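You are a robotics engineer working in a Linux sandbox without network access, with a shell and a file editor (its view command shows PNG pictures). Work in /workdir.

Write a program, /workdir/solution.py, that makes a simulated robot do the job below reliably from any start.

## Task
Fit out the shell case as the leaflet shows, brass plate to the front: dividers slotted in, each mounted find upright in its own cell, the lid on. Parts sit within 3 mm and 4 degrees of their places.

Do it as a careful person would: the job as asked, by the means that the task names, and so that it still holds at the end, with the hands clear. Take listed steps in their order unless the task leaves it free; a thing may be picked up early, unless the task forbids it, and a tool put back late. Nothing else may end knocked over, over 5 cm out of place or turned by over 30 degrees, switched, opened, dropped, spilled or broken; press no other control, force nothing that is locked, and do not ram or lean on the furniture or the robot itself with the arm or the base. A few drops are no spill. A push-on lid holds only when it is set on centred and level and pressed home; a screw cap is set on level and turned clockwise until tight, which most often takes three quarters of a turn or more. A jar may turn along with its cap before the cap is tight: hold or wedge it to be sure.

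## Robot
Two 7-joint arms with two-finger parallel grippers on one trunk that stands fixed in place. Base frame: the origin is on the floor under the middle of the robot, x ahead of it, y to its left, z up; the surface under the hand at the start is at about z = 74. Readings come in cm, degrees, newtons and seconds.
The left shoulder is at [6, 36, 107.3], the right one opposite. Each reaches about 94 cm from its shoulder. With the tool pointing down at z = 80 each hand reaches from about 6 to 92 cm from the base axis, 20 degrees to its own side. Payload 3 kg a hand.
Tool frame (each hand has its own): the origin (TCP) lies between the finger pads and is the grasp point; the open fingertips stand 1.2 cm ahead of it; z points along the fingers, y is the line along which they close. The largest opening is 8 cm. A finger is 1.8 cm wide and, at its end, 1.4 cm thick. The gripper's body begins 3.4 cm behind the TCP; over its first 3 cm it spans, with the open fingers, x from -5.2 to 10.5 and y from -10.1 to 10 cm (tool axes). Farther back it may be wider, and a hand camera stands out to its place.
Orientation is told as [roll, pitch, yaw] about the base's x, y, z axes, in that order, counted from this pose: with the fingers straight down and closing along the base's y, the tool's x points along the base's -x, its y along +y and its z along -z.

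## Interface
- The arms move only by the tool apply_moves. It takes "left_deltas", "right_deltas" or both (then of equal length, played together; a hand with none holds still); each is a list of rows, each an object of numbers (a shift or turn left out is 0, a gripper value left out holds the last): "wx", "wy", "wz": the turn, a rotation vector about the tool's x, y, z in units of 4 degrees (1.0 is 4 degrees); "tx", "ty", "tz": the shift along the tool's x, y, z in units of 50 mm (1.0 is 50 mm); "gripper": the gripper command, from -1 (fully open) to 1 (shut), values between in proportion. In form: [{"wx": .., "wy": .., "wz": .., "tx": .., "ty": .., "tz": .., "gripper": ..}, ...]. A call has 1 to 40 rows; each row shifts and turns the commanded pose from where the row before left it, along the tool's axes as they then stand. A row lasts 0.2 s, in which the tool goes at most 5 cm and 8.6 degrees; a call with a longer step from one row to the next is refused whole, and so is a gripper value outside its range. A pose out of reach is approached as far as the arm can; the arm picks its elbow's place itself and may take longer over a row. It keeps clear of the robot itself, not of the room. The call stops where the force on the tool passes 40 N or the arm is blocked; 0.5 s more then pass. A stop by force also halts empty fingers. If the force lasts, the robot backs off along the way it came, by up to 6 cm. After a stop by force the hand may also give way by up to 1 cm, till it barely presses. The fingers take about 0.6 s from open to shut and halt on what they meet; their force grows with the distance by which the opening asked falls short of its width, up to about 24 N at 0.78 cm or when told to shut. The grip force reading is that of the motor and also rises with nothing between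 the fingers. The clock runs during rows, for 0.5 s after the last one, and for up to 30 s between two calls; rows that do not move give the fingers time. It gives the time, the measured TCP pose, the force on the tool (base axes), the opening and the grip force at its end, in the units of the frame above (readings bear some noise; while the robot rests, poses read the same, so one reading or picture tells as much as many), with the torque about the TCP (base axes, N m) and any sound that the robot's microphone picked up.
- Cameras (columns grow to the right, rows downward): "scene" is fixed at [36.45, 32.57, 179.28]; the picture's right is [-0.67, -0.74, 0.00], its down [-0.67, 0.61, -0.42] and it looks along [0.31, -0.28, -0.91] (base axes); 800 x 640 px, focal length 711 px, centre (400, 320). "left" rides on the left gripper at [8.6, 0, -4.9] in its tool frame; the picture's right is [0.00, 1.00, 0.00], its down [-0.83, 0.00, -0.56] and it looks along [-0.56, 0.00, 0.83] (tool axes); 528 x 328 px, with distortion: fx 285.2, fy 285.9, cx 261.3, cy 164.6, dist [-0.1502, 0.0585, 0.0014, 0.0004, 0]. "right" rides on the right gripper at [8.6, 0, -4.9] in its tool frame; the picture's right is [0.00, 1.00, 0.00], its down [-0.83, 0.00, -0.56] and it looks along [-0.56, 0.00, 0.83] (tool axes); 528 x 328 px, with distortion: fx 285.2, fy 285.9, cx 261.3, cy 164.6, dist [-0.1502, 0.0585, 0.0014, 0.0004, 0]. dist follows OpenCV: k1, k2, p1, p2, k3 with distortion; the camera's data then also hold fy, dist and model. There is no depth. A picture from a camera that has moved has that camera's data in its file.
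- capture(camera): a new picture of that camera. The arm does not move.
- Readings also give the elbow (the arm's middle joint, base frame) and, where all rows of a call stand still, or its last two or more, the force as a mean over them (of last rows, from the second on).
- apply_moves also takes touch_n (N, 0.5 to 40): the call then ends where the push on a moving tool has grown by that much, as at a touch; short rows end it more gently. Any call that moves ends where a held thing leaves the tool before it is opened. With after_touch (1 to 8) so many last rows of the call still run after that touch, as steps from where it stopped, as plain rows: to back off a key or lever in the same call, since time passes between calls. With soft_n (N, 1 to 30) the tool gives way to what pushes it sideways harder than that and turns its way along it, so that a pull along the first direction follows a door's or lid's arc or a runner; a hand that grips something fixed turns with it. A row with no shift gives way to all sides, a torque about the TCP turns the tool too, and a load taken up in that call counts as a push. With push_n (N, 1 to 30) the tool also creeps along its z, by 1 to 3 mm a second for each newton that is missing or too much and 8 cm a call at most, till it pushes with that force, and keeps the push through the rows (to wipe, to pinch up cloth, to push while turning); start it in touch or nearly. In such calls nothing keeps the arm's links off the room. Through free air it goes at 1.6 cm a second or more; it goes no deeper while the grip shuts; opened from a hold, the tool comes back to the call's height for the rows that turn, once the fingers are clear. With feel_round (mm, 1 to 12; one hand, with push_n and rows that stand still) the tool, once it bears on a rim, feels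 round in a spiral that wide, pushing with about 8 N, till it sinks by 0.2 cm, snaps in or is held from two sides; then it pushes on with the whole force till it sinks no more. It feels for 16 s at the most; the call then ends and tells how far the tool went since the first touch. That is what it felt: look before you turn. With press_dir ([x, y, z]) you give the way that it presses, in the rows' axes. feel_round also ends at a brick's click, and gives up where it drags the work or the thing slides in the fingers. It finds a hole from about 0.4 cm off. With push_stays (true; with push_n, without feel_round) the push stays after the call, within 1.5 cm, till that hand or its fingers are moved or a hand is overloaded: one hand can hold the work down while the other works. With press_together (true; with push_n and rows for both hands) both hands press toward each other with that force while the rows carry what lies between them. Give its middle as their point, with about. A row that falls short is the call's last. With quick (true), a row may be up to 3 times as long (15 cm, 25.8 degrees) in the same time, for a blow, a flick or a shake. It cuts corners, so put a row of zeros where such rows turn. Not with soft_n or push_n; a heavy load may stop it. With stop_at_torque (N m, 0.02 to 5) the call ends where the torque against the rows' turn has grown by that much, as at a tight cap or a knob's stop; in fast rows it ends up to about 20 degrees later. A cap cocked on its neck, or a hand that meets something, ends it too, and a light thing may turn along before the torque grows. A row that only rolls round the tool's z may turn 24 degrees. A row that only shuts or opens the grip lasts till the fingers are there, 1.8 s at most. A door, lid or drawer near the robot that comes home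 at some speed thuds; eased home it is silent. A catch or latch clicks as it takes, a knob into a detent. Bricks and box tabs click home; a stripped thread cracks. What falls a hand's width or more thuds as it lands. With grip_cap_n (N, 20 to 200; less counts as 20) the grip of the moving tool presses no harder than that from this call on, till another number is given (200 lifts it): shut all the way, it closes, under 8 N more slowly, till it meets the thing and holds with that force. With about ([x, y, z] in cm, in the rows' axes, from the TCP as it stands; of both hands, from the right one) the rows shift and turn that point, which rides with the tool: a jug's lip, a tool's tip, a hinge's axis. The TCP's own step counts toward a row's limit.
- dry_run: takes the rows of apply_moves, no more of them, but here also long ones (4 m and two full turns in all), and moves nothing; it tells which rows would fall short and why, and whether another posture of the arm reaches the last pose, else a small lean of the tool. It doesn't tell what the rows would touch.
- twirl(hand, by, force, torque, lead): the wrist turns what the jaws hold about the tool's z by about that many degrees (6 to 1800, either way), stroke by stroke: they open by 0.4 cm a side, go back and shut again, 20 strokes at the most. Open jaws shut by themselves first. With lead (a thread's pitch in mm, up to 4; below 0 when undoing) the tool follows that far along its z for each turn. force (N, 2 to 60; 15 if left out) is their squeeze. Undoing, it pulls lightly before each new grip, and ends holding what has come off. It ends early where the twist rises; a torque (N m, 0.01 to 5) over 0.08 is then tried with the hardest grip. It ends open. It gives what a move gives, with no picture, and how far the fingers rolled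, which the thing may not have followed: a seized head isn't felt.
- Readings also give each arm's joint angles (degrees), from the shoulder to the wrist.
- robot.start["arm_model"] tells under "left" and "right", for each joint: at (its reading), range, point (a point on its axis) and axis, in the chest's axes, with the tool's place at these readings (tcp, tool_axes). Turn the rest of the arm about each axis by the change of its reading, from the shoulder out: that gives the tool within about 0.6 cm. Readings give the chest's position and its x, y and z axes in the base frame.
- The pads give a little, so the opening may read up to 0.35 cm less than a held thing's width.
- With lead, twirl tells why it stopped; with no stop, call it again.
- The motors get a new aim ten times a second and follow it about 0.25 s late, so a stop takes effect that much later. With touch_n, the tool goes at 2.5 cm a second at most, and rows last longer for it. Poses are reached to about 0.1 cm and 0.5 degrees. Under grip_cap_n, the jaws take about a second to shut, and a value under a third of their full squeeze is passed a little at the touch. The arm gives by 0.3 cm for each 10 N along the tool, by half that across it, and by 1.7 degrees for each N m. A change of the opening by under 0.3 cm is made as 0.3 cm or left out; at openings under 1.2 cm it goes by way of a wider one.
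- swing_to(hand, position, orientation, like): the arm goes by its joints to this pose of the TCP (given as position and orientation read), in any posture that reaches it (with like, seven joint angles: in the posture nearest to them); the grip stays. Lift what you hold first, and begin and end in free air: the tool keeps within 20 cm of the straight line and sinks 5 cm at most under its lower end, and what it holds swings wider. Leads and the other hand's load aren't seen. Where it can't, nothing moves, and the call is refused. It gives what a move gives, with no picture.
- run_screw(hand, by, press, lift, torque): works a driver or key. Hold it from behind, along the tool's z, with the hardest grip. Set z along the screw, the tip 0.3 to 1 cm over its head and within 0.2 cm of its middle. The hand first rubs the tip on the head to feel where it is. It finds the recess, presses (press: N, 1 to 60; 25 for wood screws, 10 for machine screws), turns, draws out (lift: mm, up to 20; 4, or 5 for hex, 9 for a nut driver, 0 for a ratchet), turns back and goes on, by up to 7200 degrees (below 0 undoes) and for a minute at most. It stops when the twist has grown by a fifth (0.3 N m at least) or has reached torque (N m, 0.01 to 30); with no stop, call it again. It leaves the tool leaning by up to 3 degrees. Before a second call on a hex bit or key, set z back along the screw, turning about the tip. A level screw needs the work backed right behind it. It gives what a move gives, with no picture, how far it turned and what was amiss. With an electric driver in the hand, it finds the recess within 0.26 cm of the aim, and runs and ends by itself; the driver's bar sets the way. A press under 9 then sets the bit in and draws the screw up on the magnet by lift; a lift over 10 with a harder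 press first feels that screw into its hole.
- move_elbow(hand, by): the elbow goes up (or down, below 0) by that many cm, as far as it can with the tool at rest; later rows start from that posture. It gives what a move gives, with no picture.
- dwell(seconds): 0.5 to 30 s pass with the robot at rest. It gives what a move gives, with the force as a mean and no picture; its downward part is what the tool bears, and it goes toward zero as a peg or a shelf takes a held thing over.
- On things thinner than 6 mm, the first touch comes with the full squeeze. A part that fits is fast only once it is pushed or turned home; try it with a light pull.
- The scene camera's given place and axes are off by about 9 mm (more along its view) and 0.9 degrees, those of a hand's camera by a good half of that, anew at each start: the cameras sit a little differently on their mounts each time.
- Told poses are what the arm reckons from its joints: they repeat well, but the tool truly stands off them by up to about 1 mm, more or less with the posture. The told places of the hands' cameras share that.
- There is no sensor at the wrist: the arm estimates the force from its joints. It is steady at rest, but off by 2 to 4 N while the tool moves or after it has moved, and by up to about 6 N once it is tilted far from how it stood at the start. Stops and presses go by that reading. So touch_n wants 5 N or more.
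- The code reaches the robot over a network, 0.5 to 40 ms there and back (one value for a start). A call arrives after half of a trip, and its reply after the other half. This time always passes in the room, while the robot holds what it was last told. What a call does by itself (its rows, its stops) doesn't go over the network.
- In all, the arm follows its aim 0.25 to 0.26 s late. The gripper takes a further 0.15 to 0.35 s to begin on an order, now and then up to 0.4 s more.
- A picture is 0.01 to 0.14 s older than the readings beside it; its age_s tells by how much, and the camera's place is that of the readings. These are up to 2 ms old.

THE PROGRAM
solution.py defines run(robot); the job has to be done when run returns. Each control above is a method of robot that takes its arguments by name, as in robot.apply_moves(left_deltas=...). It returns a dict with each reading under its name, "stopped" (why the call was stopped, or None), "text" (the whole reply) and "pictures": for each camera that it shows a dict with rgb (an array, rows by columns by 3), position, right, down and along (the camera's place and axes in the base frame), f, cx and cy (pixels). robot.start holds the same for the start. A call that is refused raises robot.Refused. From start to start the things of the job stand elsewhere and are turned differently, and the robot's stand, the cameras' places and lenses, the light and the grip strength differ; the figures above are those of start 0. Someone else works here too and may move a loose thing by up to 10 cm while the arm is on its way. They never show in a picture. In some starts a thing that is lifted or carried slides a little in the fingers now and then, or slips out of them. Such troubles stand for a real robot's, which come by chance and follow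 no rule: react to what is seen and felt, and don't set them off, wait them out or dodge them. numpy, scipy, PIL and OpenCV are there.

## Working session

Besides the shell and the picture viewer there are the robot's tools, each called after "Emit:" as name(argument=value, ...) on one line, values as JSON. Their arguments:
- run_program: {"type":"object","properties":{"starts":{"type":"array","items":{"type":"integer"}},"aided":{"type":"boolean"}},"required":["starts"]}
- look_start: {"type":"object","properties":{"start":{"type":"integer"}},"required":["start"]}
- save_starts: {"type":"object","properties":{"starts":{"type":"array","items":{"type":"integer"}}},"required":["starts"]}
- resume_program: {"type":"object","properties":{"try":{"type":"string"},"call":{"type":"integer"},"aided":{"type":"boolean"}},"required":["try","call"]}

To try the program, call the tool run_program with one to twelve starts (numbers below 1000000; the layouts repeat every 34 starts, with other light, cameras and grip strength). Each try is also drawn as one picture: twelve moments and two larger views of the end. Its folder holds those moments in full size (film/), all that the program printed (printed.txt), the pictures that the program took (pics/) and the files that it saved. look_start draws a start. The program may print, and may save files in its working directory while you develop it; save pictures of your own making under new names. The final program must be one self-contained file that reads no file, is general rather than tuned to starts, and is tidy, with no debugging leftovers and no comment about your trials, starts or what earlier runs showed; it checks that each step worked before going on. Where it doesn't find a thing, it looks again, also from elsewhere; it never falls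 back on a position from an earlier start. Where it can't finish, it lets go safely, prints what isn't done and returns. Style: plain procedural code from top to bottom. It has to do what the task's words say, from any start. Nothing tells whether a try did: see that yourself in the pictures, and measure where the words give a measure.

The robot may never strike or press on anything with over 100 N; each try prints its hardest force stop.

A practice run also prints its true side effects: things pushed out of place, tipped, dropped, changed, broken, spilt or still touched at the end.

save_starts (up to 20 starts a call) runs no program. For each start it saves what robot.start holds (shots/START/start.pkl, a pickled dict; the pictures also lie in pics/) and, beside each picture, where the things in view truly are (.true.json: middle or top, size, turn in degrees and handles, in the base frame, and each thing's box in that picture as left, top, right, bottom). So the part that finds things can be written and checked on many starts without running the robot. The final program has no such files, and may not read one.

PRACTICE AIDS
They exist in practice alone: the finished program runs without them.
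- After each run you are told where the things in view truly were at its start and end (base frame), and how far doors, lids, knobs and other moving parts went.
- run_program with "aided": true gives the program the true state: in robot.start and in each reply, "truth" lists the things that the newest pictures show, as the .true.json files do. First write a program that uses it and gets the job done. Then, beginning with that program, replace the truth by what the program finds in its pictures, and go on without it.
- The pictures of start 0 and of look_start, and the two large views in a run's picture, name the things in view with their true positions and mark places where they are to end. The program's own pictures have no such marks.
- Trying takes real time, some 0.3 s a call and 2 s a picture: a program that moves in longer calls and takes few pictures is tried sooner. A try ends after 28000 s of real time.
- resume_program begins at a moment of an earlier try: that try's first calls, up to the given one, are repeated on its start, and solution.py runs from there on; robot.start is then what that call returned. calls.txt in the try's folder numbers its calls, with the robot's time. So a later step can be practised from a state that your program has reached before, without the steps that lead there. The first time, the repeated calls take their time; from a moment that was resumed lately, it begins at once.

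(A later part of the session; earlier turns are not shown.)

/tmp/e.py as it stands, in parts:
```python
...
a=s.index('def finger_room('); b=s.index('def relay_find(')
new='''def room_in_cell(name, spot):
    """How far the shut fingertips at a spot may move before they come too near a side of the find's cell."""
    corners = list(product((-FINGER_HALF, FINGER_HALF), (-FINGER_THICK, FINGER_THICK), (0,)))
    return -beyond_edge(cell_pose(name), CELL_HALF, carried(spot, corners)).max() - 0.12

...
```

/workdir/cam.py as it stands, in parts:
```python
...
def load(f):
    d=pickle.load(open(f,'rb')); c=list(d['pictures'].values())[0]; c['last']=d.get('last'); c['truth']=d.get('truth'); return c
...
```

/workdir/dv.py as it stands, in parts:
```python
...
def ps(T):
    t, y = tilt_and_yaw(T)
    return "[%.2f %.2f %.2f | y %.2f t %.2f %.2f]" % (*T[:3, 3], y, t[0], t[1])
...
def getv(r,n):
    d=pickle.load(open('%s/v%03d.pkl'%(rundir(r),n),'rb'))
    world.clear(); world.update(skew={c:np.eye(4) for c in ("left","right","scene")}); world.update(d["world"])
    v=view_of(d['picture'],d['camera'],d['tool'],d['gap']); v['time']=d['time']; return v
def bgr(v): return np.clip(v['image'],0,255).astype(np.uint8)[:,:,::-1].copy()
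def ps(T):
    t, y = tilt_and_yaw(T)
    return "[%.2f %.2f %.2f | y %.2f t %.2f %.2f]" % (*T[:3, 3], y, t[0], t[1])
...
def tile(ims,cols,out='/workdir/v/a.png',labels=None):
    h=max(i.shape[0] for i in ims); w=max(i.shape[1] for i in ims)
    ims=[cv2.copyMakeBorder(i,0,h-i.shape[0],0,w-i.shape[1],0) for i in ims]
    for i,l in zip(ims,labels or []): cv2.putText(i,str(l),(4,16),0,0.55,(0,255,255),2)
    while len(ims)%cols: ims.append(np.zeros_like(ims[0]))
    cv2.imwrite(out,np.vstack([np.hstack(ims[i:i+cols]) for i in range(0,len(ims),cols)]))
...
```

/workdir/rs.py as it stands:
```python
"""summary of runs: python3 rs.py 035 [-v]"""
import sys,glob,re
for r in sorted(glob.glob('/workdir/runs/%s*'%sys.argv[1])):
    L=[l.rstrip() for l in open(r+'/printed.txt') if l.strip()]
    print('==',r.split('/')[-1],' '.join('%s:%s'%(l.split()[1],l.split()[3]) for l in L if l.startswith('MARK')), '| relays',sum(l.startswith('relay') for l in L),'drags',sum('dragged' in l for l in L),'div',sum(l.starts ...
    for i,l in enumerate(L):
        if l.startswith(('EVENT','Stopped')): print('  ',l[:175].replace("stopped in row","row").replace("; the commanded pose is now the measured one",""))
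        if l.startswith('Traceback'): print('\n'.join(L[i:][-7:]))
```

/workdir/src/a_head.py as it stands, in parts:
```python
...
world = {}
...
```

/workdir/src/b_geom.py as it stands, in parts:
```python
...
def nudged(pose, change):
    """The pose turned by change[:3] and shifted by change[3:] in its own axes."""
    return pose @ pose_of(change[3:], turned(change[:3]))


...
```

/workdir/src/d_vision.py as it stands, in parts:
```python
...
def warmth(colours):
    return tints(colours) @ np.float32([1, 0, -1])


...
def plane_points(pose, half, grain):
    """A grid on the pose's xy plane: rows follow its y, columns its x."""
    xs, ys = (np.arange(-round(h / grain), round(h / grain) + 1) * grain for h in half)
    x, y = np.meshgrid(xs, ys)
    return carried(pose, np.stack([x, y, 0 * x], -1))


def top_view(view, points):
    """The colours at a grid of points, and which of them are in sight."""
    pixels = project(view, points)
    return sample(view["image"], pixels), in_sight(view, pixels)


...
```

```bash
cd /workdir; python3 rs.py 042; grep -h RES runs/042*/printed.txt | grep -v RESULT | cut -c1-130
```

```text
== 042_start10 looked:36 tidied:51 drawn:95 slotted:327 slip1:343 placed:689 checked:785 shut:834 end:849 | relays 1 drags 0 div 4 gauges 4 lid 3
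   EVENT call 340 t=521 right [67.14 -23.94 81.17 | y -38.18 t -0.28 -0.03] gap 0.0 row 5 (right hand): the held thing left the tool; the commanded pose is now the mea
   EVENT slip 1 view 51 [ 67.14 -23.94  81.17] beige whelk [65.4, -20.7, 76.1] y46 t0; pink scallop [66.4, -27.6, 75.8] y27 t0
== 042_start11 looked:36 tidied:77 drawn:133 slotted:362 placed:703 checked:799 shut:834 end:849 | relays 3 drags 0 div 4 gauges 4 lid 1
== 042_start12 looked:36 tidied:67 drawn:124 slotted:343 placed:799 checked:857 shut:889 end:918 | relays 3 drags 0 div 4 gauges 4 lid 1
== 042_start13 looked:36 tidied:76 drawn:105 slotted:416 placed:802 checked:880 shut:910 end:925 | relays 4 drags 0 div 4 gauges 6 lid 1
== 042_start14 looked:36 tidied:61 drawn:104 slotted:335 placed:638 checked:681 shut:716 end:731 | relays 2 drags 0 div 4 gauges 4 lid 1
== 042_start5 looked:36 tidied:51 drawn:97 slip1:287 end:343 | relays 1 drags 0 div 4 gauges 4 lid 0
   EVENT call 285 t=432 right [66.93 -6.33 82.61 | y 179.63 t -0.10 -0.20] gap 0.0 row 1 (right hand): the held thing left the tool; the commanded pose is now the meas
   EVENT slip 1 view 46 [66.93 -6.31 82.52] short divider [65.2, -6.2, 79.9] y90 t0; orange starfish [71.9, -14.5, 75.8] y-139 t0
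   Stopped: a short divider is nowhere to be seen. Not fitted: a short divider, the pink scallop, the green sea glass, the white sand dollar, the brown cockle, the orange starfis
== 042_start6 looked:36 tidied:49 drawn:93 slotted:330 end:613 | relays 1 drags 0 div 4 gauges 4 lid 0
   Stopped: the purple scallop is nowhere to be seen. Not fitted: the pink scallop, the purple scallop, the blue sea glass, the beige whelk, the yellow cockle, the lid.
== 042_start7 looked:36 tidied:36 drawn:79 slotted:304 placed:655 checked:766 shut:800 end:801 | relays 1 drags 0 div 4 gauges 4 lid 1
== 042_start8 looked:36 tidied:68 drawn:125 slotted:393 placed:763 checked:820 shut:854 end:883 | relays 3 drags 0 div 4 gauges 5 lid 1
== 042_start9 looked:36 tidied:57 drawn:99 slotted:363 placed:631 checked:673 shut:707 end:737 | relays 1 drags 0 div 4 gauges 5 lid 1
RES green sea glass push lag 0.05 0.0 wanted [-0.07 -0.71] -0.8 left [0.12 0.05] -0.7
RES purple scallop push lag -0.06 0.0 wanted [-0.21 -0.07] -0.5 left [0.19 0.06] -1.1
RES blue sea glass push lag 0.05 0.0 wanted [ 0.42 -0.34] 1.8 left [-0.06  0.03] 1.3
RES pink scallop twist lag -0.06 0.0 wanted [0.25 0.06] -3.2 left [-0.01  0.21] -1.8
RES pink scallop push lag -0.06 1.8 wanted [-0.01  0.21] -1.8 left [ 0.04 -0.03] -1.4
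RES purple scallop push lag -0.06 0.0 wanted [0.23 0.05] -0.5 left [0.12 0.02] -0.2
RES green sea glass push lag 0.05 0.0 wanted [0.09 0.36] 0.4 left [ 0.11 -0.07] 0.5
RES white sand dollar twist lag -0.06 0.0 wanted [ 0.08 -0.09] 3.0 left [ 0.11 -0.19] 0.5
RES white sand dollar push lag -0.06 0.5 wanted [ 0.11 -0.19] 0.5 left [-0.01  0.08] 2.5
RES purple scallop push lag -0.06 0.0 wanted [-0.38  0.03] -0.7 left [ 0.03 -0.05] -0.1
RES pink scallop push lag -0.06 0.0 wanted [ 0.22 -0.07] -1.5 left [-0.01 -0.01] -0.6
RES beige whelk push lag 0.05 0.0 wanted [-0.19  0.11] 0.0 left [ 0.22 -0.08] 0.7
RES beige whelk push lag -0.10 0.0 wanted [ 0.22 -0.08] 0.7 left [ 0.09 -0.13] -0.1
RES purple scallop push lag -0.06 0.0 wanted [-0.29 -0.1 ] -0.7 left [0.1  0.04] -0.6
RES blue sea glass push lag 0.05 0.0 wanted [-0.16  0.14] 2.5 left [ 0.16 -0.1 ] 2.9
RES blue sea glass twist lag -0.10 0.0 wanted [ 0.16 -0.1 ] 2.9 left [ 0.2 -0.2] -0.3
RES blue sea glass push lag -0.10 0.0 wanted [ 0.2 -0.2] -0.3 left [ 0.14 -0.04] -0.4
RES beige whelk twist lag 0.05 0.0 wanted [-0.32 -0.02] -3.6 left [-0.26 -0.09] -0.1
RES beige whelk push lag 0.05 0.1 wanted [-0.26 -0.09] -0.1 left [0.24 0.11] 0.8
RES beige whelk push lag -0.10 0.1 wanted [0.24 0.11] 0.8 left [-0.01 -0.05] 0.3
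RES yellow cockle push lag -0.06 0.0 wanted [-0.24 -0.25] -0.2 left [0.08 0.08] -0.2
RES pink scallop push lag -0.06 0.0 wanted [ 0.14 -0.16] -1.8 left [-0.01 -0.01] -1.5
RES green sea glass push lag 0.05 0.0 wanted [0.12 0.16] -0.6 left [0.09 0.04] -0.4
RES orange starfish push lag -0.06 0.0 wanted [0.2  0.07] -1.0 left [-0.03  0.  ] -1.3
RES beige whelk push lag 0.05 0.0 wanted [ 0.11 -0.29] 1.5 left [-0.07  0.04] 2.8
RES beige whelk push lag 0.05 0.0 wanted [-0.26  0.04] 2.1 left [-0.21  0.04] 2.5
RES beige whelk push lag 0.27 0.0 wanted [-0.21  0.04] 2.5 left [-0.09  0.02] 2.8
RES yellow cockle push lag -0.06 0.0 wanted [-0.28  0.22] 1.1 left [ 0.03 -0.06] 1.1
RES green sea glass push lag 0.05 0.0 wanted [0.2  0.06] -0.7 left [-0.23  0.1 ] -0.2
RES green sea glass push lag -0.10 0.0 wanted [-0.23  0.1 ] -0.2 left [-0.02 -0.13] 0.3
RES white sand dollar twist lag -0.06 0.0 wanted [ 0.12 -0.09] 3.0 left [ 0.1  -0.19] 0.5
RES white sand dollar push lag -0.06 0.5 wanted [ 0.1  -0.19] 0.5 left [-0.06  0.02] -2.5
RES pink scallop twist lag -0.06 0.0 wanted [0.03 0.13] -2.8 left [0.13 0.19] -2.3
RES pink scallop push lag -0.06 2.3 wanted [0.13 0.19] -2.3 left [ 0.16 -0.09] -2.3
RES pink scallop push lag -0.06 0.0 wanted [ 0.2  -0.13] -2.4 left [-0.03  0.01] -1.8
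RES brown cockle push lag -0.06 0.0 wanted [-0.11  0.2 ] -0.2 left [ 0.11 -0.16] -0.5
RES beige whelk push lag 0.05 0.0 wanted [-0.26 -0.08] -2.0 left [-0.19 -0.08] -1.6
RES beige whelk push lag 0.26 0.0 wanted [-0.19 -0.08] -1.6 left [-0.18 -0.05] -1.8
RES green sea glass push lag 0.05 0.0 wanted [0.18 0.32] 1.5 left [-0.03 -0.25] 1.5
RES green sea glass push lag -0.10 0.0 wanted [-0.03 -0.25] 1.5 left [ 0.16 -0.06] 1.8
RES brown cockle push lag -0.06 0.0 wanted [0.21 0.02] -0.2 left [-0.02  0.05] 0.1
RES white sand dollar push lag -0.06 0.0 wanted [ 0.22 -0.05] 0.5 left [ 0.11 -0.06] 0.5
```

```bash
cd /workdir && python3 chk.py 042 | awk '/^==/{print} /^  /{a=$(NF-3);b=$(NF-2);c=$(NF-1); if (a*a+b*b>0.045 || c*c>6) print}'
```

```text
== /workdir/runs/042_start10 0.0 0.0
  white sand dollar  -0.09 -0.12   2.0 | -0.12 -0.20   1.0 | -0.12 -0.20   1.0 |
== /workdir/runs/042_start11 0.0 0.0
  beige whelk        -0.09  0.13   0.1 | -0.10  0.20  -1.0 | -0.10  0.20  -1.0 |
== /workdir/runs/042_start12 0.6 0.6
== /workdir/runs/042_start13 0.2 0.0
  blue sea glass     -0.00 -0.19  -0.4 | -0.08 -0.22  -0.2 | -0.10 -0.28   0.0 |
== /workdir/runs/042_start14 -0.8 -0.75
== /workdir/runs/042_start7 1.0 1.0
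  pink scallop        0.03 -0.01   1.8 |  0.00  0.09   3.0 |  0.00  0.07   3.0 |
  beige whelk         0.18  0.05   1.8 |  0.18  0.11   3.0 |  0.18  0.09   3.0 |
== /workdir/runs/042_start8 0.2 0.25
  pink scallop       -0.15  0.05   2.4 | -0.17  0.18   1.8 | -0.17  0.17   1.8 |
== /workdir/runs/042_start9 -0.2 -0.25
```

```bash
cd /workdir && grep -v '^$' runs/042_start6/printed.txt | awk '/place purple/{f=1} f' | head -40 | cut -c1-170;  grep -v '^$' runs/042_start6/printed.txt | grep -E "^(relay|place)"
```

```text
place purple scallop left merit 0.80 yaw -38
   hover 72 [0.10 -0.11 0.00 | y -0.00 t 0.00 0.00] 0.71
   gripped left t=816 [53.72 -25.28 76.80 | y -38.54 t -0.12 -0.16] F [0.9, 2.9, -2.5] gap 3.67 41.3  
Stopped: the purple scallop is nowhere to be seen. Not fitted: the pink scallop, the purple scallop, the blue sea glass, the beige whelk, the yellow cockle, the lid.
   shoved left t=905 [58.47 4.66 77.36 | y 0.96 t -0.20 -0.10] F [-2.9, 2.0, -0.1] gap 6.96 0.1  
case slid [69.63 4.92 74.00 | y 0.82 t 0.00 0.00] {'case': np.float64(3.8476778356868095), 'left': np.float64(1.4699052657634013), 'right': np.float64(3.5603290912608543)
   board 89 [69.10 -23.43 74.00 | y 0.06 t 0.00 0.00] [69.08 -23.39 74.00 | y 0.15 t 0.00 0.00] 1.0
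   shoved right t=934 [54.82 -23.46 75.56 | y 0.44 t -0.00 0.30] F [-2.1, -0.5, -0.6] gap 7.0 0.0  
   board 90 [72.72 -23.38 74.00 | y 0.15 t 0.00 0.00] [72.65 -23.30 74.00 | y 0.58 t 0.00 0.00] 1.0
board slid right [69.08 -23.39 74.00 | y 0.15 t 0.00 0.00] [72.65 -23.30 74.00 | y 0.58 t 0.00 0.00] {'case': np.float64(3.8476778356868095), 'left': np.float64(1.4699052
MARK end call 613 t=949
relay brown cockle right [58.12 -12.95 74.80 | y -45.95 t 0.00 0.00]
place green sea glass right merit 0.75 yaw 38
place white sand dollar right merit 0.78 yaw -38
place brown cockle left merit 0.75 yaw 38
place orange starfish right merit 0.78 yaw 38
place purple scallop left merit 0.80 yaw -38
```

```bash
cd /workdir && python3 - <<'EOF'
import pickle
for n in (72,73,74):
    d=pickle.load(open('runs/042_start6/v%03d.pkl'%n,'rb')); print(n,d['call'],d['camera'],d['time'],d['tool'][:3,3],{h:a[:3,3] for h,a in d['world']['aim'].items()},d['world']['holding'])
EOF
sed -n '548,566p' runs/042_start6/calls.txt | cut -c1-260; ls runs/042_start6 | head -20
```

```text
72 541 left 808.0 [ 53.19602146 -25.06952717  79.36      ] {'left': array([ 53.57368388, -25.18144225,  79.8       ]), 'right': array([ 42., -40., 100.])} None
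73 552 right 826.0 [ 59.69363076 -25.14855197  81.09      ] {'left': array([ 42.,  40., 100.]), 'right': array([ 59.71189272, -25.18144225,  81.23518241])} left
74 554 right 828.5 [ 59.12772745 -23.65699123  98.8       ] {'left': array([ 42.,  40., 100.]), 'right': array([ 59.22749353, -23.67804081,  98.89536704])} left
548 817.5 s apply_moves
549 818.9 s apply_moves
550 823.1 s apply_moves
551 826.0 s apply_moves
552 826.0 s capture
553 828.5 s apply_moves
554 828.5 s capture
555 830.6 s apply_moves
556 830.6 s capture
557 833.1 s apply_moves
558 833.1 s capture
559 835.2 s apply_moves
560 835.2 s capture
561 837.8 s apply_moves
562 837.8 s capture
563 840.9 s apply_moves
564 840.9 s capture
565 844.8 s apply_moves
566 844.8 s capture
calls.txt
film
film.png
m_drawn.pkl
m_end.pkl
m_looked.pkl
m_slotted.pkl
m_tidied.pkl
pics
printed.txt
solution.py
v001.pkl
v002.pkl
v003.pkl
v004.pkl
v005.pkl
v006.pkl
v007.pkl
v008.pkl
v009.pkl
```

```bash
cd /workdir && cat dv.py | head -50; ls runs/035_start16/v*.pkl | tail -3; grep -n "EVENT" runs/035_start16/printed.txt | cut -c1-200; ls runs/042_start5/v*.pkl | tail -1
```

```text
import pickle,glob,sys,cv2,numpy as np
def ps(T):
    t, y = tilt_and_yaw(T)
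    return "[%.2f %.2f %.2f | y %.2f t %.2f %.2f]" % (*T[:3, 3], y, t[0], t[1])
def lib():
    g={"ps":ps}
    for f in sorted(glob.glob('/workdir/src/[a-z]_*.py')): exec(compile(open(f).read(),f,'exec'),g)
    return g
globals().update({k:v for k,v in lib().items() if not k.startswith('__')})
np.set_printoptions(precision=2, suppress=True, linewidth=160)
def rundir(r): return glob.glob('/workdir/runs/%03d_*'%r)[0] if isinstance(r,int) else r
def getv(r,n):
    d=pickle.load(open('%s/v%03d.pkl'%(rundir(r),n),'rb'))
    world.clear(); world.update(skew={c:np.eye(4) for c in ("left","right","scene")}); world.update(d["world"])
    v=view_of(d['picture'],d['camera'],d['tool'],d['gap']); v['time']=d['time']; return v
def bgr(v): return np.clip(v['image'],0,255).astype(np.uint8)[:,:,::-1].copy()
def ps(T):
    t, y = tilt_and_yaw(T)
    return "[%.2f %.2f %.2f | y %.2f t %.2f %.2f]" % (*T[:3, 3], y, t[0], t[1])
def overlay(v,items,scale=2):
    im=cv2.resize(bgr(v),None,fx=scale,fy=scale,interpolation=cv2.INTER_CUBIC)
    for pose,outline in items:
        s=find_edges(v,pose,outline,2)
        if not len(s['found']): continue
        u=project(v,carried(pose,s['points'])); m=np.abs(((u-s['pixels'])*s['normals']).sum(1))
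        for p,ok in zip(u,s['found']&(m<1.2)):
            cv2.circle(im,tuple(np.round(((p+.5)*scale-.5)*8).astype(int).tolist()),10,(0,255,0) if ok else (0,0,255),-1,cv2.LINE_AA,3)
    return im
def tile(ims,cols,out='/workdir/v/a.png',labels=None):
    h=max(i.shape[0] for i in ims); w=max(i.shape[1] for i in ims)
    ims=[cv2.copyMakeBorder(i,0,h-i.shape[0],0,w-i.shape[1],0) for i in ims]
    for i,l in zip(ims,labels or []): cv2.putText(i,str(l),(4,16),0,0.55,(0,255,255),2)
    while len(ims)%cols: ims.append(np.zeros_like(ims[0]))
    cv2.imwrite(out,np.vstack([np.hstack(ims[i:i+cols]) for i in range(0,len(ims),cols)]))
if __name__=='__main__':
    r=sys.argv[1]; r=int(r) if r.isdigit() else r; sc=float(sys.argv[2]); ns=[int(a) for a in sys.argv[4:]]
    tile([cv2.resize(bgr(getv(r,n)),None,fx=sc,fy=sc,interpolation=cv2.INTER_CUBIC if sc>1 else cv2.INTER_AREA) for n in ns],int(sys.argv[3]),labels=ns)
runs/035_start16/v058.pkl
runs/035_start16/v059.pkl
runs/035_start16/v060.pkl
39:EVENT call 141 t=275 left [75.57 27.08 85.07 | y 58.20 t -0.02 -0.22] gap 0.0 stopped in row 5 (left hand): the held thing left the tool; the commanded pose is now the measured one []
93:EVENT call 352 t=542 right [83.61 -25.26 84.11 | y 89.60 t -0.10 -0.20] gap 0.0 stopped in row 6 (right hand): the held thing left the tool; the commanded pose is now the measured one []
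runs/042_start5/v063.pkl
```

```bash
cd /workdir && python3 - <<'EOF'
from dv import *
ims=[bgr(getv('runs/035_start16',n)) for n in (29,30,31,58,59,60)]+[bgr(getv('runs/042_start5',n)) for n in (46,47,51)]
tile(ims,3,labels=[29,30,31,58,59,60,46,47,51])
EOF
```

```text
(no output)
```

View /workdir/v/a.png

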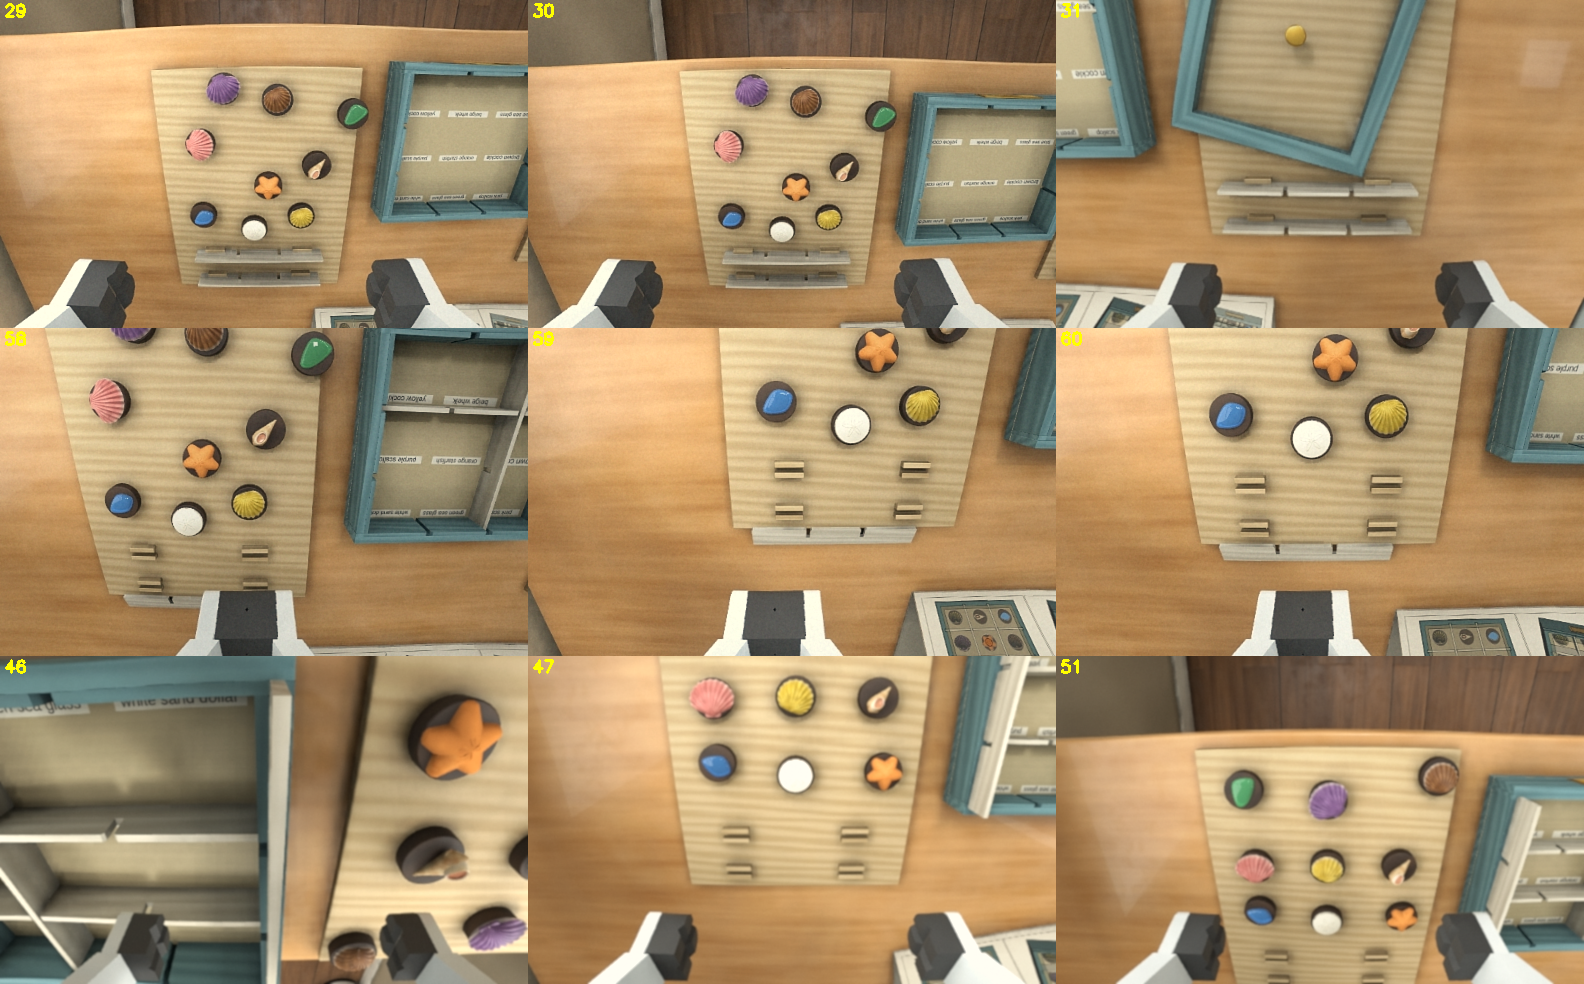

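```bash
cd /workdir && python3 - <<'EOF'
from dv import *
ims=[]
for r,n,h in (('runs/042_start5',47,'right'),('runs/035_start16',60,'right')):
  v=getv(r,n)
  for z in (0.8,1.8):
    pts=plane_points(nudged(world['boards'][h],(0,0,0,12,0,z)),(9,13),0.04)
    c,s=top_view(v,pts); im=np.clip(c,0,255).astype(np.uint8)[:,:,::-1].copy()
    for k in range(0,im.shape[0],25): cv2.line(im,(0,k),(8,k),(0,0,255),1)
    for k in range(0,im.shape[1],25): cv2.line(im,(k,0),(k,8),(0,0,255),1)
    ims.append(im[:330])
  print(v['pose'][:3,3],ps(world['boards'][h]))
for r,n in (('runs/042_start5',46),('runs/042_start5',47),('runs/035_start16',58),('runs/035_start16',60)):
  v=getv(r,n); w=warmth(v['image']); ims.append(cv2.resize(cv2.applyColorMap(np.clip((w+0.02)/0.2*255,0,255).astype(np.uint8),cv2.COLORMAP_JET),(451,280)))
tile(ims,4)
EOF
```

```text
[ 65.42 -23.94 103.86] [69.27 -23.56 74.00 | y -0.08 t 0.00 0.00]
[ 69.11 -23.56 101.12] [69.09 -23.45 74.00 | y -0.27 t 0.00 0.00]
```

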